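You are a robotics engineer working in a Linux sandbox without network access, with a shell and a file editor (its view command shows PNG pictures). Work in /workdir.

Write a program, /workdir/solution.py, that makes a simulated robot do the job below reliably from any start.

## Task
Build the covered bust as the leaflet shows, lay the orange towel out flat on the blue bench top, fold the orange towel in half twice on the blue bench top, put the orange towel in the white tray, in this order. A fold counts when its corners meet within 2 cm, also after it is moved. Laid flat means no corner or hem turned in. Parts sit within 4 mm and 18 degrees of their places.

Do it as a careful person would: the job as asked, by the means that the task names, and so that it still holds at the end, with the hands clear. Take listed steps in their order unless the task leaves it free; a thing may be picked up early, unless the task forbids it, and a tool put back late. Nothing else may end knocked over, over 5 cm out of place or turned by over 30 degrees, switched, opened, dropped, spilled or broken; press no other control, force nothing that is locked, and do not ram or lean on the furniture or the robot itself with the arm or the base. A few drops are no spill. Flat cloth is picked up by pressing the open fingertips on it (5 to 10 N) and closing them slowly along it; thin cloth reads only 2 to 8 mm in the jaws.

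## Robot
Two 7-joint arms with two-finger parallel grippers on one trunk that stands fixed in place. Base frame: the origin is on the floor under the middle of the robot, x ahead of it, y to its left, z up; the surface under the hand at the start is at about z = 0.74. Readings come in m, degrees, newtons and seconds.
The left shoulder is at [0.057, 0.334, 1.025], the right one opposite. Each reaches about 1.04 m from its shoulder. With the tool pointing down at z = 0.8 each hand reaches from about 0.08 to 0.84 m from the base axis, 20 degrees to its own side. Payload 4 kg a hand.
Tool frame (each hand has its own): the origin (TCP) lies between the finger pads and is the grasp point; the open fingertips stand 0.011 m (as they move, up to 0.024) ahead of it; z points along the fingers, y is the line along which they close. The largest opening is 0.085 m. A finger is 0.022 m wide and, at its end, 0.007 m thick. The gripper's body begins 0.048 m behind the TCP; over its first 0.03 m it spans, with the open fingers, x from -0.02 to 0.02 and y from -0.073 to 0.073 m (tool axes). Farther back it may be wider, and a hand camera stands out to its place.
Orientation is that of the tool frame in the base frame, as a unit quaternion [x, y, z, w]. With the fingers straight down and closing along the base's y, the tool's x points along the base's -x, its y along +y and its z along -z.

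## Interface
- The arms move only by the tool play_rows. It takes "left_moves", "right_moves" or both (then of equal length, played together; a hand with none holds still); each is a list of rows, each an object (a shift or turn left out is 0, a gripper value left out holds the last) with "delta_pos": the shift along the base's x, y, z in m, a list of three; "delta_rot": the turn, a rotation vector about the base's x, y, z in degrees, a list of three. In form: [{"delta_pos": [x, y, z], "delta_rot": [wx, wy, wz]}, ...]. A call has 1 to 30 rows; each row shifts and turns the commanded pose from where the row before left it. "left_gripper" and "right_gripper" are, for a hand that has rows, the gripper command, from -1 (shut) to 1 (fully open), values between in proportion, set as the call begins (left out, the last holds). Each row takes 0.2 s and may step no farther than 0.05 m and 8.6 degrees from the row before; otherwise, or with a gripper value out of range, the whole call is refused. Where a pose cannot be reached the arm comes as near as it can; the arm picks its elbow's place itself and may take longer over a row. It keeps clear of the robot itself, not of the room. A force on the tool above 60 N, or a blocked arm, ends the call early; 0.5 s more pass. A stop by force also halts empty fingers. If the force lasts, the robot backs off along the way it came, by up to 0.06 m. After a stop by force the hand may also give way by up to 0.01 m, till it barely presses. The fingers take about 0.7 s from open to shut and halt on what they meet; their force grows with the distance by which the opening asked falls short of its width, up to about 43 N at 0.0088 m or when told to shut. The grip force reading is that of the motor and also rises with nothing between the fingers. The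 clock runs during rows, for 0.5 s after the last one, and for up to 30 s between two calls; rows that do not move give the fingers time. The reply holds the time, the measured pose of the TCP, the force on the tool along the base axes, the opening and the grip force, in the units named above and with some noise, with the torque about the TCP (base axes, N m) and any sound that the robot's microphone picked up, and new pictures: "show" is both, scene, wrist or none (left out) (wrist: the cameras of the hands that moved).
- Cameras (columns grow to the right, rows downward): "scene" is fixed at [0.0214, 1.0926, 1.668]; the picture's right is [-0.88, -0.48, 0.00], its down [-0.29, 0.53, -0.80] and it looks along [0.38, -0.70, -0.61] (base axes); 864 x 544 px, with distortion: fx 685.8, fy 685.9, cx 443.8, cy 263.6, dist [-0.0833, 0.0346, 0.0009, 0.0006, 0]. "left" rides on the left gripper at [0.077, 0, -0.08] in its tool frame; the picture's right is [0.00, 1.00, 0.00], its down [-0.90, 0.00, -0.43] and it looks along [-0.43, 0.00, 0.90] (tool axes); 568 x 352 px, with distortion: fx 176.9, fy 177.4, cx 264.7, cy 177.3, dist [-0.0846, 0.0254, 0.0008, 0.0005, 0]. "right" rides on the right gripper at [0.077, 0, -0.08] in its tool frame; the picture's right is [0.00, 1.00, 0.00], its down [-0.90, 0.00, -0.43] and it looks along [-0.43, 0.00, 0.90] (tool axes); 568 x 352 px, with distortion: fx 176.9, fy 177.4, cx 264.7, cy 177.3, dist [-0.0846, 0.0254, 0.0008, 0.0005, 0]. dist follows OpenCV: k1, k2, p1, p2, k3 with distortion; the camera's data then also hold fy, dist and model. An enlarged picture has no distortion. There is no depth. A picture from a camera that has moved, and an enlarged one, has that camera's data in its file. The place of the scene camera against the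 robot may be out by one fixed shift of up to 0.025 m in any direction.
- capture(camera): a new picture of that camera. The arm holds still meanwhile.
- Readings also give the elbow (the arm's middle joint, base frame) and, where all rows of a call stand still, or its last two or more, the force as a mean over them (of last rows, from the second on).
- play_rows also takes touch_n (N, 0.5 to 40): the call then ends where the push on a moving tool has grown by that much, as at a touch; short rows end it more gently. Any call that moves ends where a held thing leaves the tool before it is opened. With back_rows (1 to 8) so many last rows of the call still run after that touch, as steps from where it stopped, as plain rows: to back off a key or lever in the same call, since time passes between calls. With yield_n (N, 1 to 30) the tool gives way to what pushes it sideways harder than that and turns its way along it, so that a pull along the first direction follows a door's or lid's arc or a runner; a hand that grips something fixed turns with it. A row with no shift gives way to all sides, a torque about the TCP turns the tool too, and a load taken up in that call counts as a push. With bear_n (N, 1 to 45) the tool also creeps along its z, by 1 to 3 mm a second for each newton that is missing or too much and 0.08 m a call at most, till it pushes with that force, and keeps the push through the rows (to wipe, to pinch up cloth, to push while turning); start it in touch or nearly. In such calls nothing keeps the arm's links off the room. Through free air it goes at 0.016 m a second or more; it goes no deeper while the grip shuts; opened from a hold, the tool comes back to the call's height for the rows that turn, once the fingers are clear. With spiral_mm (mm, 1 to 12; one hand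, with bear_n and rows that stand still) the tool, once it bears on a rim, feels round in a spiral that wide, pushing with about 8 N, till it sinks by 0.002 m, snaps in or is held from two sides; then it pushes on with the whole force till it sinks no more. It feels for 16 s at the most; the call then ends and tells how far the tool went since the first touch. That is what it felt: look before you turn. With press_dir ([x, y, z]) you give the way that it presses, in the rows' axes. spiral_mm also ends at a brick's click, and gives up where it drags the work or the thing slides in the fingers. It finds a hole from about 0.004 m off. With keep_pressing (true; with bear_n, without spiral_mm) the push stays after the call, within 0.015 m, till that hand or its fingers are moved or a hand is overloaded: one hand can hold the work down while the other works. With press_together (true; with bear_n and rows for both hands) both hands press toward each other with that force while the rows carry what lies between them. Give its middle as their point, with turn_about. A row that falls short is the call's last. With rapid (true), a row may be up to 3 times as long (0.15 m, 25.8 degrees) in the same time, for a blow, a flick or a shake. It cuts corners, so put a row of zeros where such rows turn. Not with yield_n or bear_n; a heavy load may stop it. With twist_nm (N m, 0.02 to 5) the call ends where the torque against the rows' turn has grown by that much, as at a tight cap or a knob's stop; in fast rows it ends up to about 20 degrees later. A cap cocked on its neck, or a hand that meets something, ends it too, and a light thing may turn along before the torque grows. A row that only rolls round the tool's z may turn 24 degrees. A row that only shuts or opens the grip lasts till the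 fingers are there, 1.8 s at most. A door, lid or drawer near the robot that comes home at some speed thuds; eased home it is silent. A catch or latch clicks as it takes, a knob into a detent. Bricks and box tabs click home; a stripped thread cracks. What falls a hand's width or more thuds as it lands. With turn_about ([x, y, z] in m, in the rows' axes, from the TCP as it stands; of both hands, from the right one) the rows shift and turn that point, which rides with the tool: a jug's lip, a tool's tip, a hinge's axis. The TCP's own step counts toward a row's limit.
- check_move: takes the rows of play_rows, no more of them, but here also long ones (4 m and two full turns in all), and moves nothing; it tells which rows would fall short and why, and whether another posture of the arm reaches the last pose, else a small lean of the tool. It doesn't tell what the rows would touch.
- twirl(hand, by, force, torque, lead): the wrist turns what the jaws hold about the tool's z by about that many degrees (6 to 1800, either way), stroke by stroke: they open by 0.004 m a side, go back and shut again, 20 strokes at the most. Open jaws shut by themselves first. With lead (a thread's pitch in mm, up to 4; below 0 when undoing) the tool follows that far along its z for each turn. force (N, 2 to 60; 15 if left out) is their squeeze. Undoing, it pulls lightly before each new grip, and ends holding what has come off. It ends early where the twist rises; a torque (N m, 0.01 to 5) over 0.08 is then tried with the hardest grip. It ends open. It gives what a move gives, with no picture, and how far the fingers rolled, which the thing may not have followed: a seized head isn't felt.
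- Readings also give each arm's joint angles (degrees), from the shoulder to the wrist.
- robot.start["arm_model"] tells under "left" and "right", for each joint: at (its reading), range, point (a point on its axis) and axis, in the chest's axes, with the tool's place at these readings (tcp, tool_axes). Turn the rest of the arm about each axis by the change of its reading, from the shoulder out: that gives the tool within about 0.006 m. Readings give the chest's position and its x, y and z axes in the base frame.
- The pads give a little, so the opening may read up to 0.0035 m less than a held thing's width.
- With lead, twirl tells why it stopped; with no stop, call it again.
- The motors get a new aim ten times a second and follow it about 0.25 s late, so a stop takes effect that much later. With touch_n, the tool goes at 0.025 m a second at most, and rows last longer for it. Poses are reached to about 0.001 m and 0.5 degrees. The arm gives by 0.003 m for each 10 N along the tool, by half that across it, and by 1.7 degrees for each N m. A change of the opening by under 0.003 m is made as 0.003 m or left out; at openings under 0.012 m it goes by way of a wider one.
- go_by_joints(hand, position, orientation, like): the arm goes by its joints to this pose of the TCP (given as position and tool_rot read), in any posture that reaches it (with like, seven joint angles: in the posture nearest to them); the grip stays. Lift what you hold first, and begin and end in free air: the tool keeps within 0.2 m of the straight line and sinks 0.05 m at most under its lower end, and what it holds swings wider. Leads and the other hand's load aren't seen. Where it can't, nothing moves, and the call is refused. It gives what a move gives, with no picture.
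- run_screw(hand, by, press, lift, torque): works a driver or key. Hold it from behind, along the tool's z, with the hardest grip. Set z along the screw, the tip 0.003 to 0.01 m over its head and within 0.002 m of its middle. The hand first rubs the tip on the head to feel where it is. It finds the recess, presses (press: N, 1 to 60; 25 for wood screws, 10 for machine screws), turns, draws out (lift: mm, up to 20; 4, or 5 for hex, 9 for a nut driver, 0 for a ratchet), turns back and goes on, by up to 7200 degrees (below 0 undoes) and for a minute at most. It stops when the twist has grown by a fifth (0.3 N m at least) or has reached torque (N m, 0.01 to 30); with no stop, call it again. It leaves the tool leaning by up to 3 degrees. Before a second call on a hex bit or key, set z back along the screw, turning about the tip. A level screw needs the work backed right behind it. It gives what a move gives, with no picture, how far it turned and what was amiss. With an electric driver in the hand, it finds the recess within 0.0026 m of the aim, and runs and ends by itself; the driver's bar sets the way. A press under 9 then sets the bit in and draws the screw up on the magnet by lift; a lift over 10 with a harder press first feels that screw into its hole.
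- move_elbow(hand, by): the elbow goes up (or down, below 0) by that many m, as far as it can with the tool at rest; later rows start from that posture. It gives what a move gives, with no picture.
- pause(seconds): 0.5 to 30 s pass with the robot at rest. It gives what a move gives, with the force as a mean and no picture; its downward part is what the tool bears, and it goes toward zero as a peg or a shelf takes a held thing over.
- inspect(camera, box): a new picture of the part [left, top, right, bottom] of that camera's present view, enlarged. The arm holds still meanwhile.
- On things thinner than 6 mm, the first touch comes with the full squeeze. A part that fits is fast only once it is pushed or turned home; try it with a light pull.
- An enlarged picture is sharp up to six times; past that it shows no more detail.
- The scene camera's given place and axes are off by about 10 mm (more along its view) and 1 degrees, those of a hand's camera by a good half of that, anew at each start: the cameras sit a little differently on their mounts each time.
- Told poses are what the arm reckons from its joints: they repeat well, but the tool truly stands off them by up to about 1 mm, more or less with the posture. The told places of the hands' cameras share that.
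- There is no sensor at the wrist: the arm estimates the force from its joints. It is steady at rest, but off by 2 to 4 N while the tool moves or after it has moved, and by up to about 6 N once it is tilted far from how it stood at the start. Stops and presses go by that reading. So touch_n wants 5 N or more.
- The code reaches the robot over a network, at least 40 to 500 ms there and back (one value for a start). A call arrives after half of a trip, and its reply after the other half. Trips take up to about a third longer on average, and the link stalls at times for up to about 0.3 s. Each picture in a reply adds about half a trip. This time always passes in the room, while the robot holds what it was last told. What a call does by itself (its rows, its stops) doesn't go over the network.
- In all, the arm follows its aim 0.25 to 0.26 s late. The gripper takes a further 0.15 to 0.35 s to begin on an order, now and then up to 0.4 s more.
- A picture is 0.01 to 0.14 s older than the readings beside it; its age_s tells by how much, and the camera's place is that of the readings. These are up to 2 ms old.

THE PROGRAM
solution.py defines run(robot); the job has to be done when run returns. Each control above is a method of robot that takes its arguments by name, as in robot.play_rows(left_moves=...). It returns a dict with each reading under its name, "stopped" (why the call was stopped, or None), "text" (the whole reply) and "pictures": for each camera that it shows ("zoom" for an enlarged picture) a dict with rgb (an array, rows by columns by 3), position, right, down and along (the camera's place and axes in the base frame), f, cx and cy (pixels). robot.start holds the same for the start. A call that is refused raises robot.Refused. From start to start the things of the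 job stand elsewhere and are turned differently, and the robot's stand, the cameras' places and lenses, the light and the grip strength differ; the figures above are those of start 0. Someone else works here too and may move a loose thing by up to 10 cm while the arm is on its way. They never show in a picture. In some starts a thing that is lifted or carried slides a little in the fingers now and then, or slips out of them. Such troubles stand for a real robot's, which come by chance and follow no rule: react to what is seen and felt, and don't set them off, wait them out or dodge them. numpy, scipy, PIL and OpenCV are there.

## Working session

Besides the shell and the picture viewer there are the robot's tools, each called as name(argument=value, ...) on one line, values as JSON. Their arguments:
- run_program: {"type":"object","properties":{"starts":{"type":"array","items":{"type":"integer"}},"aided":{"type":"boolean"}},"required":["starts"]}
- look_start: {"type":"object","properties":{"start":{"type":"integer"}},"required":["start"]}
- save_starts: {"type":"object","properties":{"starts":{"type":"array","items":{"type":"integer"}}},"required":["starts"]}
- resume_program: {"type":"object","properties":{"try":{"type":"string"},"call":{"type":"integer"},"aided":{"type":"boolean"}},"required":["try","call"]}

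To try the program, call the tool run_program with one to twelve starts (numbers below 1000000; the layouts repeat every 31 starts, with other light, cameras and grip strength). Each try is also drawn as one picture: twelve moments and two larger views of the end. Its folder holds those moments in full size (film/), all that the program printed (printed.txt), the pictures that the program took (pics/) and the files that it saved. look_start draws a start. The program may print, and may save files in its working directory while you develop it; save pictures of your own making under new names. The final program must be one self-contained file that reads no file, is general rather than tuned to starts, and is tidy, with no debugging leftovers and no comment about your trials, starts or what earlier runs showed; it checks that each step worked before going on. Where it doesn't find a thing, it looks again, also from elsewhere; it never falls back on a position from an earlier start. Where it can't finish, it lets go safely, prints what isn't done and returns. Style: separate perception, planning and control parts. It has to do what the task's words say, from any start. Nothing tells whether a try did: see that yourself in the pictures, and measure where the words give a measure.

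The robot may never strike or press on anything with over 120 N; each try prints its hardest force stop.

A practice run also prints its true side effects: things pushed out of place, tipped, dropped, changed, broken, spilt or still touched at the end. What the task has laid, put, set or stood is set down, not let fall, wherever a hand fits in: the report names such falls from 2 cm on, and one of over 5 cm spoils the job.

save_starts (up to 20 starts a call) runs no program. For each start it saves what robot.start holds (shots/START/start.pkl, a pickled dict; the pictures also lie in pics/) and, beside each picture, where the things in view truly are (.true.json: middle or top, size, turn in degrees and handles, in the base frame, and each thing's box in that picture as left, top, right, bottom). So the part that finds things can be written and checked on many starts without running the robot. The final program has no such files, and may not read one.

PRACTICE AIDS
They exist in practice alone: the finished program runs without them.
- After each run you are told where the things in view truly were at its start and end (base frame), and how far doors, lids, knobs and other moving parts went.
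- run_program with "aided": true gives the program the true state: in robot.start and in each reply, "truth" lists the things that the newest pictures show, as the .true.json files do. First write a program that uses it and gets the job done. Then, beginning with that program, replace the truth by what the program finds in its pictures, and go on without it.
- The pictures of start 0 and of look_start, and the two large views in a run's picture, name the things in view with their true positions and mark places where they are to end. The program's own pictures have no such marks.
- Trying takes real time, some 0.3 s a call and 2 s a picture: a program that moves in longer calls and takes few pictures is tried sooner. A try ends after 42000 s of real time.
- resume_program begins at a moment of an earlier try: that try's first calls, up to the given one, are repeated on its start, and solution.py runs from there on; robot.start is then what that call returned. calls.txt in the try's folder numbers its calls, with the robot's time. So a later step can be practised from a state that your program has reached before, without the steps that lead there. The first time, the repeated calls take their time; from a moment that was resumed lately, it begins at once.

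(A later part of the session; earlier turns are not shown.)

```bash
cd /workdir; cat src/45_cloth_plan.py
```

```text
# ======================================================================================
# Planning: pinches of the towel and the paths that lay it
# ======================================================================================

PINCH_OPENING = 0.038
PINCH_DEPTH = 0.035
PINCH_INSET = 0.013
HEM_MARGIN = 0.045
STROKE = 0.045
SHUT_FINGERTIP = 0.0238
# spot: where the fingers meet; inward: from the edge into the cloth, where only the outer finger is to move, else zero
Pinch = namedtuple("Pinch", "spot inward opening", defaults=(np.zeros(2), PINCH_OPENING))
# front: the x of the bench's front edge; middle: the y about which the towel is laid; columns: what stands round it
Site = namedtuple("Site", "front middle columns")


def find_site(plan, columns):
    """The strip of the bench, from its front edge on, that has room for the open towel and suits both arms best."""
    spots = plan.grid.spots(plan.top)
    front = spots[np.abs(spots[:, 1]) < 0.1, 0].min()
    beside = columns[columns[:, 0] - columns[:, 2] < front + TOWEL_WIDTH + 0.02]
    middles = np.arange(-0.3, 0.2, 0.005)
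    gaps = np.abs(middles[:, None] - beside[:, 1]) - beside[:, 2] - TOWEL_LENGTH / 2 - 0.2 * (beside[:, 3] - BENCH_Z)
    middle = middles[np.argmax(np.minimum(gaps.min(axis=1, initial=1.0), 0.04) - 0.1 * np.abs(middles))]
    return Site(front, middle, columns)


def fingertips_at(spot, attitude, height=0.0):
    """The waypoint that puts the lowest edge of the fingertips at that spot and height."""
    along = tool_rotation(attitude).apply(UP)
    return at_height(spot, height + 0.011 * np.linalg.norm(along[:2])) - along * SHUT_FINGERTIP, attitude


def raised(waypoint, by):
    return waypoint[0] + by * UP, waypoint[1]


def shifted(waypoint, by):
    return waypoint[0] + np.r_[by, 0], waypoint[1]


def hand_over(hand, spot, height, yaw, site, lean=(0.0, 0.0)):
    """The waypoint with the fingertips there, leaned further if a tall neighbour or the arm's length asks for it."""
    azimuth = heading(spot - SHOULDER[hand][:2])
    yaw = azimuth + SIDE[hand] * np.clip(SIDE[hand] * (yaw - azimuth), 20, 305)
    tall = site.columns[site.columns[:, 3] > BENCH_Z + 0.1]
    toward = min(tall[:, :2] - spot, key=np.linalg.norm, default=np.zeros(2))
    for extra in range(0, 30, 5):
        waypoint = fingertips_at(spot, np.r_[yaw, lean + extra * unit(toward)], height)
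        if clearance(waypoint, hand_balls(PINCH_OPENING), tall) > 0.018:
            break
    return fingertips_at(spot, leaned_to_reach(hand, *waypoint)[1], height)


def workable(paths, site, opening=PINCH_OPENING, gap=0.004):
    """Whether all waypoints of the paths {hand: waypoints} are within reach and clear of the things round the site."""
    return all(reachable(hand, *waypoint) and clearance(waypoint, hand_balls(opening), site.columns) > gap
               for hand, path in paths.items() for waypoint in path)


def open_fingers(pinch, waypoint):
    """Where the hand comes down for the pinch that ends at the waypoint."""
    return shifted(waypoint, -pinch.inward * pinch.opening / 2)


def approaches(holds):
    """Paths from high above down to where the open fingers are about to touch; holds are {hand: (pinch, waypoint)}."""
    return {hand: [leaned_to_reach(hand, *raised(open_fingers(*hold), by)) for by in (0.24, 0.11, 0.04, 0.007)]
            for hand, hold in holds.items()}


def pinch_waypoints(hand, pinch, site):
    """The ways (cost, waypoint) in which the hand can make the pinch with both fingertips level."""
    for turn, pitch in product((90, -90), range(-40, 41, 8)):
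        yaw = heading(pinch.inward) + turn
        waypoint = fingertips_at(pinch.spot, unwound(hand, at_height(pinch.spot, 0), np.r_[yaw, pitch * direction(yaw)]))
        start = open_fingers(pinch, waypoint)
        if workable({hand: [start, raised(start, 0.05), raised(waypoint, 0.002)]}, site):
            yield abs(pitch) / 8, waypoint


def corner_pinch(corner, hem=None):
    """A pinch across the corner's tip, or else square to that one of its hems."""
    if hem is None:
        inward = unit(corner.hems.sum(axis=0))
        return Pinch(corner.tip + (PINCH_DEPTH + 0.008) * inward, inward)
    along, other = corner.hems[hem], corner.hems[1 - hem]
    inward = unit(other - (other @ along) * along)
    return Pinch(corner.tip + PINCH_INSET * along + PINCH_DEPTH * other, inward)


def on_the_bench(pinch, site):
    return min(pinch.spot[0], pinch.spot[0] - pinch.opening * pinch.inward[0]) > site.front + 0.002


def hem_pinches(cloth):
    """Pairs of pinches (worth, pinches, short) on what may be one hem: at both its corners, or at one and farther along."""
    for one, two in combinations(cloth.corners, 2):
        length, line = np.linalg.norm(two.tip - one.tip), unit(two.tip - one.tip)
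        hems = np.argmax(one.hems @ line), np.argmin(two.hems @ line)
        askew = np.degrees(np.arccos(np.clip([one.hems[hems[0]] @ line, -two.hems[hems[1]] @ line], -1, 1)))
        short = hems[0] == one.striped, hems[1] == two.striped
        full = TOWEL_WIDTH if short[0] else TOWEL_LENGTH
        worth = (np.sqrt(one.score * two.score) * np.exp(-(askew @ askew) / 50 ** 2)
                 * np.interp(length / full, [0.5, 0.7, 0.9, 1.04, 1.1], [0, 0.6, 1, 1, 0])
                 * (0.1 if short[0] != short[1] else 0.7 if short[0] else 1) * (1 if hems[0] != hems[1] else 0.5))
        yield worth, [corner_pinch(one, hems[0]), corner_pinch(two, hems[1])], any(short)
    for corner, hem in product(cloth.corners, (0, 1)):
        points = cloth.hem_from(corner, hem)
        length = np.linalg.norm(points[-1] - corner.tip)
        if length > 0.14:
            first = corner_pinch(corner, hem)
            inward = turned(unit(points[-1] - points[-6]), 90)
            inward *= np.sign(inward @ first.inward)
            worth = corner.score * np.interp(length, [0.14, 0.25], [0.28, 0.38])
            yield worth, [first, Pinch(points[-3] + PINCH_DEPTH * inward, inward)], hem == corner.striped


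def long_side_pinches(cloth):
    """Pairs of pinches (worth, pinches, short) at the ends of the near and the far side of a towel that lies open."""
    for side, inward in ((0, cloth.box.axes[0]), (2, -cloth.box.axes[0])):
        gaps, points = cloth.shortfall(side), np.linspace(*cloth.box.corners[side:side + 2], 25)
        ends = np.argmin(gaps[:3] + [0, 0.007, 0.014]), 24 - np.argmin(gaps[:-4:-1] + [0, 0.007, 0.014])
        along = unit(points[-1] - points[0])
        tips = [cloth.outline[np.linalg.norm(cloth.outline - points[end], axis=1).argmin()] for end in ends]
        yield (1 - 8 * (gaps[0] + gaps[-1]),
               [Pinch(tip + way * PINCH_INSET * along + PINCH_DEPTH * inward, inward) for tip, way in zip(tips, (1, -1))], False)


def gap_between(waypoints):
    """The least gap between the two hands."""
    balls = hand_balls(PINCH_OPENING)
    left, right = (position + tool_rotation(attitude).apply(balls[:, :3]) for position, attitude in waypoints)
    return (np.linalg.norm(left[:, None] - right, axis=2) - balls[:, 3] - balls[:, 3:]).min()


def hoisting_paths(holds, site):
    """Paths that take two pinches up and side by side, with the pads facing the robot."""
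    left, right = (holds[hand][0].spot for hand in SIDE)
    span, swing = np.linalg.norm(left - right), wrap(90 - heading(left - right))
    start, end = (left + right) / 2, np.array([site.front + 0.1, site.middle])
    paths = {hand: [] for hand in SIDE}
    for (hand, side), share in product(SIDE.items(), np.linspace(0, 1, 5)):
        pinch, (_, attitude) = holds[hand]
        turn = swing + wrap(-heading(pinch.inward) - swing, 180)
        spot = start + share * (end - start) + side * span / 2 * direction(90 - (1 - share) * swing)
        paths[hand].append(hand_over(hand, spot, 0.08 + 0.24 * share, attitude[0] + share * turn, site, (1 - share) * attitude[1:]))
    return paths


def two_hand_holds(pinches, site):
    """Holds of two pinches and the hoisting paths on from them, the handiest first."""
    options = []
    for order in (pinches, pinches[::-1]):
        crossing = abs(wrap(heading(order[0].spot - order[1].spot) - 90))
        for ways in product(*(pinch_waypoints(hand, pinch, site) for hand, pinch in zip(SIDE, order))):
            gap = gap_between([waypoint for _, waypoint in ways])
            if crossing < 115 and gap > 0.012:
                holds = {hand: (pinch, waypoint) for hand, pinch, (_, waypoint) in zip(SIDE, order, ways)}
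                options.append((sum(cost for cost, _ in ways) + crossing / 30 - 50 * min(gap, 0.06), holds))
    for _, holds in sorted(options, key=lambda option: option[0]):
        paths = hoisting_paths(holds, site)
        if workable(paths, site) and min(map(gap_between, zip(*paths.values()))) > 0.012:
            yield holds, paths


def paths_across_front(site, span, yaws, course):
    """Paths of the two hands side by side through a course of (distance from the front edge, height)."""
    return {hand: [hand_over(hand, np.array([site.front + ahead, site.middle + side * span / 2]), height, yaws[hand], site)
                   for ahead, height in course] for hand, side in SIDE.items()}


def forward_paths(site, span, yaws):
    """Paths that lay a hanging sheet by drawing it up over the bench's front edge."""
    beyond = site.columns[np.abs(site.columns[:, 1] - site.middle) < span / 2 + 0.02]
    end = min(HEM_MARGIN + TOWEL_WIDTH - PINCH_DEPTH, beyond[:, 0].min(initial=2.0) - site.front - 0.04)
    course = [(-0.05, 0.28), (-0.05, 0.09), (0.03, 0.04), (0.14, 0.03), (end - 0.03, 0.02), (end, 0.005)]
    return paths_across_front(site, span, yaws, course)


def sideways_paths(site, span, yaws, inward):
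    """Paths (and their way along y) that swing a hanging sheet round and lay it across the bench, the best first."""
    x = site.front + HEM_MARGIN + PINCH_INSET + max(span, 0.2) / 2
    course = [(0.5, -0.08, 0.37), (0.9, -0.17, 0.37), (1, -0.18, 0.33), (1, -0.11, 0.27), (1, 0, 0.16), (1, 0.12, 0.03), (1, 0.165, 0.005)]
    options = sorted(product((90, -90, 65, -65), (1, -1), (15, 30, 40)),
                     key=lambda option: option[2] - abs(option[0]) + option[1] * (20 * turned(inward, option[0])[1] - 3))
    for swing, way, lean in options:
        paths = {hand: [hand_over(hand, [x, site.middle + way * ahead] + side * span / 2 * direction(90 + share * swing),
                                  height, yaws[hand] + share * swing, site, (0, -side * share * lean))
                        for share, ahead, height in course] for hand, side in SIDE.items()}
        if workable(paths, site):
            yield paths, way


def trailing_path(hand, start, middle, site):
    """The path that hangs the towel from one pinch and then lays it across the bench toward the hand's own side."""
    yaw, x = SIDE[hand] * 180, site.front + 0.135
    end = site.middle + (0.27 if hand == "left" else -0.16)
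    above = [(middle + start[0][:2]) / 2, (middle + [x, site.middle]) / 2]
    return [raised(start, 0.06), hand_over(hand, above[0], 0.22, (2 * start[1][0] + yaw) / 3, site),
            hand_over(hand, above[1], 0.4, (start[1][0] + 2 * yaw) / 3, site),
            *(hand_over(hand, np.array([x, end - SIDE[hand] * back]), height, yaw, site)
              for back, height in ((0.43, 0.45), (0.42, 0.4), (0.35, 0.32), (0.2, 0.16), (0.07, 0.03), (0, 0.005)))]


def one_hand_holds(cloth, site):
    """Holds by which to hang the towel from one hand, those at its own corners first."""
    pinches = [(corner.score, corner_pinch(corner)) for corner in cloth.corners]
    for point in cloth.outline[::40]:
        inward = unit(cloth.middle - point)
        pinches.append((np.linalg.norm(cloth.middle - point) - 0.3, Pinch(point + PINCH_DEPTH * inward, inward)))
    options = []
    for (score, pinch), hand in product(pinches, SIDE):
        for cost, waypoint in pinch_waypoints(hand, pinch, site) if on_the_bench(pinch, site) else ():
            trails = SIDE[hand] * turned(pinch.inward, SIDE[hand] * 180 - waypoint[1][0])[1] < 0
            options.append((cost - 10 * score - 2 * trails, {hand: (pinch, waypoint)}))
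    return [holds for _, holds in sorted(options, key=lambda option: option[0])]


def corner_stroke(cloth, site, corner):
    """The hold (hand, waypoint) of one hand on the open towel, and the other's path that strokes that corner outward."""
    stroker, holder = ("left", "right") if corner in (0, 3) else ("right", "left")
    tip = cloth.box.corners[corner]
    way = unit(tip - cloth.middle)
    yaw = SIDE[stroker] * 90 + wrap(heading(way), 180)
    start = min(-0.06, -0.035 - 2 * cloth.corner_gaps[corner])
    for end in np.arange(0.008, -0.025, -0.004):
        course = [(start - 0.02, 0.03), (start - 0.015, 0.012), (start, 0.0045), (end, 0.0045), (end, 0.05)]
        path = [hand_over(stroker, tip + ahead * way, height, yaw, site) for ahead, height in course]
        if workable({stroker: path}, site, 0.0):
            return holder, hand_over(holder, cloth.middle - 0.09 * way, 0, SIDE[holder] * 90, site), stroker, path
    return None


def smoothing_drag(cloth, site, suspect, tried):
    """A drag of the open towel away from its worst side, which unrolls what is turned under there; or None.

    Returns that side and, for each hand, the waypoint at which it presses and its shift. The suspect side goes first.
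    """
    corners, axes, sides = cloth.box
    lacking = np.maximum([TOWEL_WIDTH, TOWEL_LENGTH] - sides, 0)
    missing = {side: cloth.shortfall(side).max() + lacking[side % 2] for side in {0, 1, 2, 3} - tried}
    for side in sorted(missing, key=lambda side: 0.003 * (side % 2) - 0.008 * (side == suspect) - missing[side]):
        way, leading = axes[side % 2] * (1 if side < 2 else -1), corners[[side - 2, side - 1]]
        aims = dict(zip(SIDE, leading[np.argsort(-leading[:, 1])]))
        if side % 2:
            aims = {"left" if way[1] > 0 else "right": leading.mean(axis=0)}
        for length in np.arange(np.clip(2 * missing[side], 0.035, 0.07), 0.02, -0.01) if missing[side] > 0.008 else ():
            drags = {}
            for hand, aim in aims.items():
                aim = aim + [max(site.front + 0.012 - aim[0] - length * way[0], 0), 0]
                waypoint = hand_over(hand, cloth.nearest_inside(aim, 0.014), 0, SIDE[hand] * 90, site)
                drags[hand] = waypoint, length * way + 0.004 * SIDE[hand] * axes[1]
            if workable({hand: [start, shifted(start, by)] for hand, (start, by) in drags.items()}, site, 0.012, 0.008):
                return side, drags
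    return None


# ======================================================================================
# Planning: the folds and the way into the tray
# ======================================================================================
# A fold pinches up the line of the crease, lets both halves hang in front of the bench and draws them back onto it.

FOLD_OPENING = 0.05
LAYER_LEAD = 0.002  # by how much each layer of the upper half is pinched nearer to its end, as it lies inside the bend
Fold = namedtuple("Fold", "holds hoist lay")


def first_fold(cloth, site):
    """The fold along the towel's length."""
    corners, _ = cloth.quadrilateral
    ends = {"left": corners[[0, 3]].mean(axis=0), "right": corners[[1, 2]].mean(axis=0)}
    along, inset = unit(ends["left"] - ends["right"]), 0.017
    span, yaws = np.linalg.norm(ends["left"] - ends["right"]) - 2 * inset, {hand: 90 * side for hand, side in SIDE.items()}
    holds = {}
    for hand, side in SIDE.items():
        spot = ends[hand] - side * inset * along + LAYER_LEAD * turned(along, 90)
        holds[hand] = Pinch(spot, opening=FOLD_OPENING), hand_over(hand, spot, 0, heading(along) - 90 + yaws[hand], site)
    hoist = paths_across_front(site, span, yaws, [(-0.045, 0.16), (-0.045, 0.05)])
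    return Fold(holds, {hand: [raised(holds[hand][1], 0.16), *hoist[hand]] for hand in SIDE},
                paths_across_front(site, span, yaws, [(0.02, 0.025), (0.14, 0.02), (0.17, 0.008)]))


def second_fold(cloth, site):
    """The fold across the halved towel. The left hand takes the near end of the crease and swings it to the left."""
    corners, _ = cloth.quadrilateral
    along = unit(corners[0] + corners[3] - corners[1] - corners[2])
    middle, across = corners.mean(axis=0) - 2 * LAYER_LEAD * along, turned(along, -90)
    swing = -90 - heading(across)
    offsets = {"left": -0.0425, "right": 0.0565}  # well inside the open side, so that both layers are caught
    pitches, leans = {"left": 33, "right": -3}, {"left": 27, "right": -8}

    def waypoint(hand, centre, height, share):
        way = turned(across, share * swing)
        yaw = unwound(hand, at_height(middle, 0), np.r_[heading(across) + 180, 0, 0])[0] + share * swing
        lean = ((1 - share) * pitches[hand] + share * leans[hand]) * way
        return fingertips_at(centre + offsets[hand] * way, np.r_[yaw, lean], height)

    def paths(course):
        return {hand: [waypoint(hand, np.array([site.front + ahead, site.middle]), height, 1) for ahead, height in course]
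                for hand in SIDE}

    holds = {hand: (Pinch(middle + offsets[hand] * across, opening=FOLD_OPENING), waypoint(hand, middle, 0, 0)) for hand in SIDE}
    hoist = paths([(-0.045, 0.22), (-0.045, 0.06)])
    return Fold(holds, {hand: [waypoint(hand, middle, 0.22, share) for share in (0, 0.5, 1)] + hoist[hand] for hand in SIDE},
                paths([(0.02, 0.03), (0.19, 0.025), (0.22, 0.012)]))


def stowing(cloth, crease_side, tray, site):
    """The right hand's pinch of the folded towel's crease, and the low path that draws it over the tray's rim."""
    corners, _ = cloth.quadrilateral
    edge = max((corners + np.roll(corners, 1, axis=0)) / 2 - corners.mean(axis=0), key=lambda edge: edge @ crease_side)
    ahead = unit(edge)
    crease, end = corners.mean(axis=0) + edge - 0.023 * ahead, placed([0, -0.08, 0], tray)[:2]
    length, way = np.linalg.norm(end - crease), unit(end - crease)
    path = []
    for gone_by in np.linspace(0, length, 15):
        spot = crease + gone_by * way
        lag = 2 * np.arctan(np.tan(np.radians(wrap(heading(ahead) - heading(way))) / 2) * np.exp(-gone_by / 0.11))
        height = np.interp(turned(spot - tray[:2], -tray[2])[1], [-0.08, 0, 0.06, 0.15, 0.2], [0.016, 0.035, 0.05, 0.05, 0.02])
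        path.append(hand_over("right", spot, height if gone_by else 0, heading(way) + np.degrees(lag) - 90, site))
    return {"right": (Pinch(crease, opening=0.06), path[0])}, {"right": path[1:]}
```

```bash
cd /workdir; cat src/00_head.py src/30_cloth.py src/50_control.py src/55_work.py
```

```text
"""Build the covered dog bust, spread and fold the orange towel, and put it in the white tray.

The file has four parts:
  perception  turns the hand cameras' pictures into places and shapes,
  planning    chooses grasps and paths from those,
  control     moves the arms and reads them,
  job         runs the steps in their order and checks each of them.
Lengths are in metres and angles in degrees, in the robot's base frame.
"""
from collections import namedtuple
from functools import cached_property
from itertools import combinations, islice, permutations, product

import cv2
import numpy as np
from scipy.ndimage import maximum_filter1d
from scipy.optimize import least_squares
from scipy.spatial import ConvexHull, cKDTree
from scipy.spatial.transform import Rotation

BENCH_Z = 0.74
SIDE = {"left": 1, "right": -1}
UP = np.array([0.0, 0.0, 1.0])


class Trouble(Exception):
    """A step that cannot be finished."""


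def wrap(angle, period=360.0):
    return (angle + period / 2) % period - period / 2


def heading(vector):
    return float(np.degrees(np.arctan2(vector[1], vector[0])))


def direction(angle):
    return np.array([np.cos(np.radians(angle)), np.sin(np.radians(angle))])


def turned(points, angle):
    """Points (x, y or x, y, z) turned about the vertical."""
    points = np.array(points, float)
    c, s = direction(angle)
    points[..., :2] = points[..., :2] @ np.array([[c, s], [-s, c]])
    return points


def unit(vector):
    return vector / max(np.linalg.norm(vector), 1e-9)


def at_height(xy, height):
    """The point that lies so high over the bench."""
    return np.array([xy[0], xy[1], BENCH_Z + height])


def tool_rotation(attitude):
    """Attitude is (yaw, lean to x, lean to y); all zero has the fingers down, closing along y."""
    yaw, lean_x, lean_y = attitude
    return (Rotation.from_rotvec([lean_y, -lean_x, 0], degrees=True)
            * Rotation.from_euler("z", yaw, degrees=True) * Rotation.from_quat([0, 1, 0, 0]))


def tool_attitude(rotation, near_yaw):
    x, y, z = rotation.apply(UP)
    lean = np.degrees(np.arctan2(np.hypot(x, y), -z)) * unit(np.array([x, y]))
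    yaw = heading((Rotation.from_rotvec([-lean[1], lean[0], 0], degrees=True) * rotation).apply([-1, 0, 0]))
    return np.array([near_yaw + wrap(yaw - near_yaw), *lean])

# ======================================================================================
# Perception: the towel
# ======================================================================================

TOWEL_WIDTH, TOWEL_LENGTH = 0.274, 0.375  # the stripes run beside the short hems
# hems: the directions of the two edges that leave the tip; striped: which of them has the stripes beside it;
# score: how much it looks like one of the towel's own corners rather than the end of a fold
Corner = namedtuple("Corner", "tip hems striped score")
Box = namedtuple("Box", "corners axes sides")  # corners: near left, near right, far right, far left


class Cloth:
    """The towel's outline and stripes, as a view from above shows them."""

    def __init__(self, view, near, height=0.002):
        self.grid = grid = Grid(near[:2] - 0.35, near[:2] + 0.35, 0.001)
        orange, stripes = (grid.draw(view, view.shows(material, 1), height) for material in ("cloth", "stripe"))
        body = cv2.morphologyEx(orange, cv2.MORPH_OPEN, grid.disc(0.008))
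        orange &= cv2.dilate(cv2.morphologyEx(body, cv2.MORPH_CLOSE, grid.disc(0.045)), grid.disc(0.01))
        banded = orange | stripes & cv2.morphologyEx(orange, cv2.MORPH_CLOSE, grid.disc(0.09))
        patches = contours_of(cv2.medianBlur(cv2.morphologyEx(banded, cv2.MORPH_CLOSE, disc(5)), 3))
        patch = max(patches, key=cv2.contourArea, default=np.zeros((1, 1, 2), np.int32))
        self.mask = cv2.fillPoly(np.zeros_like(orange), [patch], 1)
        self.stripes = self.mask & stripes
        self.outline = grid.outline(patch)
        self.area = self.mask.sum() * grid.cell ** 2
        self.middle = grid.spots(self.mask).mean(axis=0)
        in_sight = cv2.erode(grid.draw(view, np.ones(view.rgb.shape[:2], np.uint8), height), disc(9), borderValue=0)
        self.whole = bool(grid.sample(in_sight, self.outline).all())

    def edge(self, index, way, start, end):
        """The outline's points between those distances from one of its points, going that way round."""
        points = self.outline[(index + way * np.arange(int(2 * end / self.grid.cell))) % len(self.outline)]
        far = np.maximum.accumulate(np.linalg.norm(points - points[0], axis=1))
        return points[(far >= min(start, far[-1])) & (far <= end)]

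    @cached_property
    def corners(self):
        """The points of the outline, the likest to one of the towel's own corners first."""
        ahead, behind = (np.roll(self.outline, steps, axis=0) for steps in (-18, 18))
        bulge = np.linalg.norm((ahead + behind) / 2 - self.outline, axis=1) * self.grid.sample(self.mask, (ahead + behind) / 2)
        peaks = np.nonzero((bulge > 0.007) & (bulge == maximum_filter1d(bulge, 31, mode="wrap")))[0]
        peaks = peaks[np.diff(peaks, prepend=-9) > 8]
        return sorted(map(self.corner_at, peaks), key=lambda corner: -corner.score)

    def corner_at(self, index):
        tip = self.outline[index]
        edges = [self.edge(index, way, 0.004, 0.026) for way in (1, -1)]
        hems = np.array([unit(edge[len(edge) // 2:].mean(axis=0) - edge[:len(edge) // 2 + 1].mean(axis=0)) for edge in edges])
        bend = np.degrees(np.arccos(np.clip(hems[0] @ hems[1], -1, 1)))
        blunt = 0.0
        if 30 < bend < 150:
            reach = np.linalg.solve(np.c_[hems[0], -hems[1]], edges[1].mean(axis=0) - edges[0].mean(axis=0))[0]
            blunt = np.linalg.norm(edges[0].mean(axis=0) + reach * hems[0] - tip)

        def striped(along, inside):
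            spots = np.array(list(product(np.linspace(*along, 12), np.linspace(*inside, 12))))
            return [self.grid.sample(self.stripes, tip + spots @ order).mean() for order in (hems, hems[::-1])]

        crossing = striped((0.022, 0.05), (0.004, 0.022))
        score = (np.exp(-((bend - 90) / 35) ** 2 - (blunt / 0.008) ** 2) * min(max(crossing) / 0.35 + 0.05, 1)
                 * (1 - min(crossing)) ** 2 * (1 - striped((0.002, 0.018), (0.002, 0.018))[0]) ** 4)
        return Corner(tip, hems, int(np.argmin(crossing)), float(score))

    def hem_from(self, corner, hem):
        """The outline from the corner on for as long as it runs smoothly, and so still is that hem."""
        index = np.linalg.norm(self.outline - corner.tip, axis=1).argmin()
        points = self.edge(index, 1 - 2 * hem, 0, TOWEL_WIDTH)[::6]
        ways = np.array([heading(b - a) for a, b in zip(points, points[3:])]) - heading(corner.hems[hem])
        kinks = (np.abs(wrap(ways[3:] - ways[:-3])) > 28) | (np.abs(wrap(ways[3:])) > 45)
        return points[:np.argmax(np.r_[kinks, True]) + 4]

    @cached_property
    def box(self):
        """The least rectangle round the outline, with its axes (about along x and y) and its sides along them."""
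        middle, _, angle = cv2.minAreaRect(self.outline.astype(np.float32))
        axes = turned(np.eye(2), wrap(angle, 90))
        sides = np.ptp(self.outline @ axes.T, axis=0)
        return Box(middle + np.array([[-1, 1], [-1, -1], [1, -1], [1, 1]]) * sides / 2 @ axes, axes, sides)

    def shortfall(self, side):
        """How far the outline stays inside that side of its box (near, right, far, left), along the side."""
        return cKDTree(self.outline).query(np.linspace(*self.box.corners[[side, (side + 1) % 4]], 25))[0]

    @cached_property
    def corner_gaps(self):
        """How far the outline stays from each corner of its quadrilateral."""
        return cKDTree(self.outline).query(self.quadrilateral[0])[0]

    def nearest_inside(self, spot, inset):
        """The point nearest to the spot that lies so far inside the outline."""
        spots = self.grid.spots(cv2.distanceTransform(self.mask, cv2.DIST_L2, 5) * self.grid.cell >= inset)
        return spots[np.linalg.norm(spots - spot, axis=1).argmin()]

    @cached_property
    def quadrilateral(self):
        """The four corners in which the outline's straightened sides meet, and how far the outline is off them."""
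        corners = self.box.corners
        for _ in range(3):
            gaps = np.array([distance_to_segment(self.outline, a, b) for a, b in zip(corners, np.roll(corners, -1, axis=0))])
            sides = [self.outline[gaps.argmin(axis=0) == side].astype(np.float32) for side in range(4)]
            if min(map(len, sides)) < 20:
                return corners, np.inf
            lines = [cv2.fitLine(side, cv2.DIST_L1, 0, 1e-4, 1e-4).reshape(2, 2) for side in sides]
            corners = np.array([a[1] + a[0] * np.linalg.lstsq(np.c_[a[0], -b[0]], b[1] - a[1], rcond=None)[0][0]
                                for a, b in zip(lines[-1:] + lines[:-1], lines)])
        return corners, max(gaps.min(axis=0).max(), cKDTree(self.outline).query(corners)[0].max())

    def measures(self, depth, breadth, slack, misfit):
        """Whether the outline is a rectangle of that size along x and y."""
        corners, off = self.quadrilateral
        sides = np.linalg.norm(corners - np.roll(corners, 1, axis=0), axis=1)
        return self.whole and off < misfit and np.abs(sides - [depth, breadth] * 2).max() < slack

    def lies_flat(self):
        return self.measures(TOWEL_WIDTH, TOWEL_LENGTH, 0.008, 0.008)

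    def lies_open(self):
        """Whether the towel lies across the bench with no more than a hem or a corner turned in."""
        return self.area > 0.84 * TOWEL_WIDTH * TOWEL_LENGTH and np.abs(self.box.sides - [TOWEL_WIDTH, TOWEL_LENGTH]).max() < 0.05

    def lies_halved(self):
        return self.measures(TOWEL_WIDTH / 2, TOWEL_LENGTH, 0.009, 0.009)

    def lies_quartered(self):
        return any(self.measures(*sides, 0.016, 0.011) for sides in permutations((TOWEL_WIDTH / 2, TOWEL_LENGTH / 2)))

    def still_at(self, view, spot):
        """Whether a later view shows the towel round that spot as this one did."""
        spots = spot + np.array(list(product(np.linspace(-0.035, 0.035, 15), repeat=2)))
        orange, bare = (self.grid.sample(self.grid.draw(view, mask, 0.004), spots)
                        for mask in (view.shows("cloth"), view.shows("bench") & (view.tone[..., 2] > -0.6)))
        changed = np.where(self.grid.sample(self.mask, spots), bare, orange)
        return changed.mean() < 0.2


def distance_to_segment(points, start, end):
    shares = np.clip((points - start) @ (end - start) / max((end - start) @ (end - start), 1e-12), 0, 1)
    return np.linalg.norm(points - start - shares[:, None] * (end - start), axis=1)



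# ======================================================================================
# Control
# ======================================================================================

FULL_OPENING = 0.085
HOME = {hand: (np.array([0.38, side * 0.33, 1.09]), np.array([side * 90.0, 0, 0])) for hand, side in SIDE.items()}
DOWN = [0, 0, -1]
EASY_POSTURE = [0, 10, 0, 95, 0, 75, 75]


def gripper_command(opening):
    return float(np.clip(2 * opening / FULL_OPENING - 1, -1, 1))


class Arms:
    """Moves the two hands along waypoints (position, attitude) and keeps their latest readings."""

    def __init__(self, robot):
        self.robot = robot
        self.reading = robot.start
        self.lens = {hand: robot.start["pictures"][hand] for hand in SIDE}
        self.mount = {hand: np.zeros(6) for hand in SIDE}
        self.bench_tone = {hand: np.zeros(3) for hand in SIDE}
        self.yaw = {hand: heading(self.position(hand) - SHOULDER[hand])
                    + side * (165 - self.reading[hand + "_joint angles"][6]) for hand, side in SIDE.items()}

    def position(self, hand):
        return np.array(self.reading[hand + "_position"])

    def rotation(self, hand):
        return Rotation.from_quat(self.reading[hand + "_tool_rot"])

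    def attitude(self, hand):
        return tool_attitude(self.rotation(hand), self.yaw[hand])

    def waypoint(self, hand):
        return self.position(hand), self.attitude(hand)

    def width(self, hand):
        return self.reading[hand + "_width"]

    def force(self, hand):
        return np.array(self.reading[hand + "_force"])

    def _rows(self, paths, step, turn):
        """Rows that take the hands through their waypoints together, and where they end."""
        now = {hand: self.waypoint(hand) for hand in paths}
        rows = {hand: [] for hand in paths}
        for waypoints in zip(*paths.values()):
            goal = {hand: (now[hand][0] if position is None else np.array(position, float),
                           now[hand][1] if attitude is None else np.r_[attitude, 0.0, 0.0][:3])
                    for hand, (position, attitude) in zip(paths, waypoints)}
            count = max(1, *(int(np.ceil(max(np.linalg.norm(goal[hand][0] - now[hand][0]) / step,
                                             np.linalg.norm(goal[hand][1] - now[hand][1]) / turn)))
                             for hand in paths))
            for hand in paths:
                attitudes = np.linspace(now[hand][1], goal[hand][1], count + 1)
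                for before, after in zip(attitudes, attitudes[1:]):
                    change = tool_rotation(after) * tool_rotation(before).inv()
                    rows[hand].append({"delta_pos": ((goal[hand][0] - now[hand][0]) / count).tolist(),
                                       "delta_rot": change.as_rotvec(degrees=True).tolist()})
            now = goal
        return rows, now

    def follow(self, paths, step=0.045, turn=8.0, opening=None, rest=0, **options):
        """Play paths {hand: waypoints}; None in a waypoint keeps that part. True if all got to their ends."""
        rows, ends = self._rows(paths, step, turn)
        for hand in paths:
            rows[hand] += [{"delta_pos": [0, 0, 0]}] * rest
            if opening is not None:
                options[hand + "_gripper"] = gripper_command(opening)
        chunk = 20 if any(abs(ends[hand][1][0] - self.yaw[hand]) > 150 for hand in paths) else 30
        for first in range(0, len(rows[hand]), chunk):
            moves = {hand + "_moves": rows[hand][first:first + chunk] for hand in paths}
            self.reading = self.robot.play_rows(**moves, **options)
            for hand in paths:
                self.yaw[hand] = self.attitude(hand)[0]
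            if self.reading["stopped"]:
                return False
        return all(np.linalg.norm(self.position(hand) - position) < 0.012
                   and np.linalg.norm(self.attitude(hand) - attitude) < 5 for hand, (position, attitude) in ends.items())

    def go(self, hand, position=None, attitude=None, **options):
        return self.follow({hand: [(position, attitude)]}, **options)

    def shift(self, hand, by, **options):
        return self.go(hand, self.position(hand) + by, **options)

    def grip(self, hands, opening, rest=1, **options):
        """Set the opening with the hands at rest."""
        for hand in hands:
            options[hand + "_moves"] = [{"delta_pos": [0, 0, 0]}] * rest
            options[hand + "_gripper"] = gripper_command(opening)
        self.reading = self.robot.play_rows(**options)

    def pinch(self, pinches):
        """Press the open fingertips down and gather the cloth for the pinches {hand: pinch}, which have one opening."""
        opening, steps = next(iter(pinches.values())).opening, 4
        self.grip(pinches, opening, rest=5, bear_n=7, press_dir=DOWN)
        for step in range(1, steps + 1):
            orders = {hand + "_gripper": gripper_command(opening * (1 - step / steps)) for hand in pinches}
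            for hand, pinch in pinches.items():
                orders[hand + "_moves"] = [{"delta_pos": [*(pinch.inward * opening / 2 / steps).tolist(), 0]}, {"delta_pos": [0, 0, 0]}]
            self.reading = self.robot.play_rows(**orders, bear_n=7, press_dir=DOWN)

    def drag(self, shifts, opening):
        """Press the fingertips lightly on the cloth and slide it by the shifts {hand: shift}."""
        self.grip(shifts, opening, rest=4, bear_n=5, press_dir=DOWN)
        orders = {hand + "_moves": [{"delta_pos": [*(shift / 10).tolist(), 0]}] * 10 for hand, shift in shifts.items()}
        self.reading = self.robot.play_rows(**orders, bear_n=5, press_dir=DOWN)

    def hold_down(self, hand):
        """Press the shut fingers down until the hand is next moved."""
        self.grip([hand], 0, rest=4, bear_n=8, press_dir=DOWN, keep_pressing=True)

    def tension(self):
        """Twice the pull of what the hands hold between them."""
        return (self.force("right") - self.force("left")) @ unit(self.position("left") - self.position("right"))

    def can_follow(self, paths):
        rows, _ = self._rows(paths, 0.2, 40)
        try:
            text = self.robot.check_move(**{hand + "_moves": rows[hand] for hand in paths})["text"]
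        except self.robot.Refused:
            return False
        return "short" not in text

    def set_down(self):
        """Lower whatever the hands hold until it bears on something, and open them."""
        hands = [hand for hand in SIDE if self.width(hand) > 0.0008 and self.reading[hand + "_finger_force"] > 10]
        if hands:
            self.follow({hand: [(at_height(self.position(hand), 0.03), None)] for hand in hands}, step=0.005, touch_n=7)
            self.grip(hands, FULL_OPENING, rest=4)

    def go_home(self):
        """Raise both hands and draw them in, and undo any awkward posture of the arms."""
        self.follow({hand: [(np.r_[self.position(hand)[:2], max(self.position(hand)[2], 1.0)], None),
                            (HOME[hand][0], [self.yaw[hand]])] for hand in SIDE})
        for hand, (position, attitude) in HOME.items():
            try:
                self.reading = self.robot.go_by_joints(hand=hand, position=position.tolist(), like=EASY_POSTURE,
                                                       orientation=tool_rotation(attitude).as_quat().tolist())
                self.yaw[hand] = attitude[0]
            except self.robot.Refused:
                self.go(hand, position, attitude)

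    def look(self, hand, target, radius):
        """An enlarged view of the hand's camera that takes in that radius round the target."""
        lens, rotation = self.lens[hand], self.rotation(hand)
        local = (rotation.inv().apply(target - self.position(hand)) - CAMERA_PLACE) @ CAMERA_AXES
        flat = local[:2] / local[2]
        flat *= 1 + lens["dist"][0] * (flat @ flat) + lens["dist"][1] * (flat @ flat) ** 2
        size = np.array(lens["rgb"].shape[1::-1])
        half = np.clip(radius * lens["f"] / local[2], size[1] / 12, size[1] / 2)
        middle = np.clip(flat * lens["f"] + [lens["cx"], lens["cy"]], half, size - half)
        return self._enlarge(hand, np.r_[middle - half, middle + half])

    def look_around(self, hand):
        """Four overlapping views that take in what the hand's camera sees clear of the fingers."""
        return [self._enlarge(hand, np.array([left, top, left + 216, top + 134]))
                for top in (0, 100) for left in (70, 244)]

    def _enlarge(self, hand, box):
        reply = self.robot.inspect(camera=hand, box=np.round(box).astype(int).tolist())
        return View(reply["pictures"]["zoom"], self.mount[hand], self.bench_tone[hand])


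# ======================================================================================
# Job: knowing the bench and getting about it
# ======================================================================================

# yaw, lean forward, lean outward, and the spots that the left and the right camera look at
SURVEY = [(30, 0, 0, (0.58, 0.12), (0.58, -0.33)), (95, 12, 0, (0.60, 0.30), (0.60, -0.22)),
          (170, 20, 0, (0.60, 0.45), (0.60, -0.08)), (240, 10, 0, (0.58, 0.30), (0.58, -0.22)),
          (180, 15, 0, (0.58, 0.10), (0.58, -0.38)), (100, 12, 10, (0.62, 0.48), (0.58, -0.12))]


class Workplace:
    """What is known of the things on the bench, and the hands' ways round them."""

    def __init__(self, arms):
        self.arms = arms
        self.plan = None
        self.poses = dict.fromkeys((STAND, *PARTS, COVER))
        self.built = []

    def survey(self, stations=SURVEY):
        """Look the bench over with both hands. The first look also calibrates their cameras."""
        arms, pictures = self.arms, {hand: [] for hand in SIDE}
        arms.go_home()
        for yaw, forward, outward, *spots in stations:
            arms.follow({hand: [viewpoint(at_height(spot, 0), [side * yaw, forward, side * outward], 0.38, 12)]
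                         for (hand, side), spot in zip(SIDE.items(), spots)}, rest=1)
            for hand in SIDE:
                pictures[hand].append([view.picture for view in arms.look_around(hand)])
        arms.follow({hand: [HOME[hand]] for hand in SIDE})
        if self.plan is None:
            for hand in SIDE:
                arms.mount[hand] = fit_mount(pictures[hand])
                arms.bench_tone[hand] = find_bench_tone(sum(pictures[hand], []))
        views = [View(picture, arms.mount[hand], arms.bench_tone[hand])
                 for hand in SIDE for picture in sum(pictures[hand], [])]
        self.plan = BenchPlan(views)
        for thing, old in self.poses.items():
            if thing is STAND and old is not None:
                found = find(views, thing)
                old[:2] = old[:2] if found is None else found[:2]
            elif thing not in self.built:
                self.poses[thing] = find(views, thing)
                debug('surveyed', thing, self.poses[thing])

    def obstacles(self, *but):
        columns = [self.plan.columns()]
        for thing, pose in self.poses.items():
            if thing in self.built and thing not in but:
                columns.append(columns_of(thing, *seat_pose(thing, self.poses[STAND])))
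            elif thing not in but and pose is not None:
                columns.append(columns_of(thing, pose))
        return np.vstack(columns)

    def travel(self, hand, goal, held=None, load=np.zeros((0, 4)), **options):
        """Go to the waypoint over whatever stands in between. The load is balls in the tool frame."""
        balls = np.vstack([hand_balls(max(self.arms.width(hand), options.get("opening", 0))), load])
        path = route(hand, self.arms.waypoint(hand), goal, balls, self.obstacles(held))
        arrived = self.arms.follow({hand: path}, rest=1, **options)
        if not arrived: debug(f'travel short {goal} {self.arms.waypoint(hand)} {self.arms.reading[hand + "_joint angles"]}')
        return arrived

    def view_of(self, hand, spot, radius, height=0.3, aside=(0, 0)):
        """A view of the spot from that height and that far aside, or from as near there as the hand gets."""
        target = at_height(spot, 0.02)
        for extra in (0, 0.05, 0.1):
            goal = best_viewpoint(hand, target, np.r_[aside, height + extra], self.arms.yaw[hand], self.obstacles())
            if goal is not None:
                self.travel(hand, goal, opening=FULL_OPENING)
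                break
        return self.arms.look(hand, target, radius)
```

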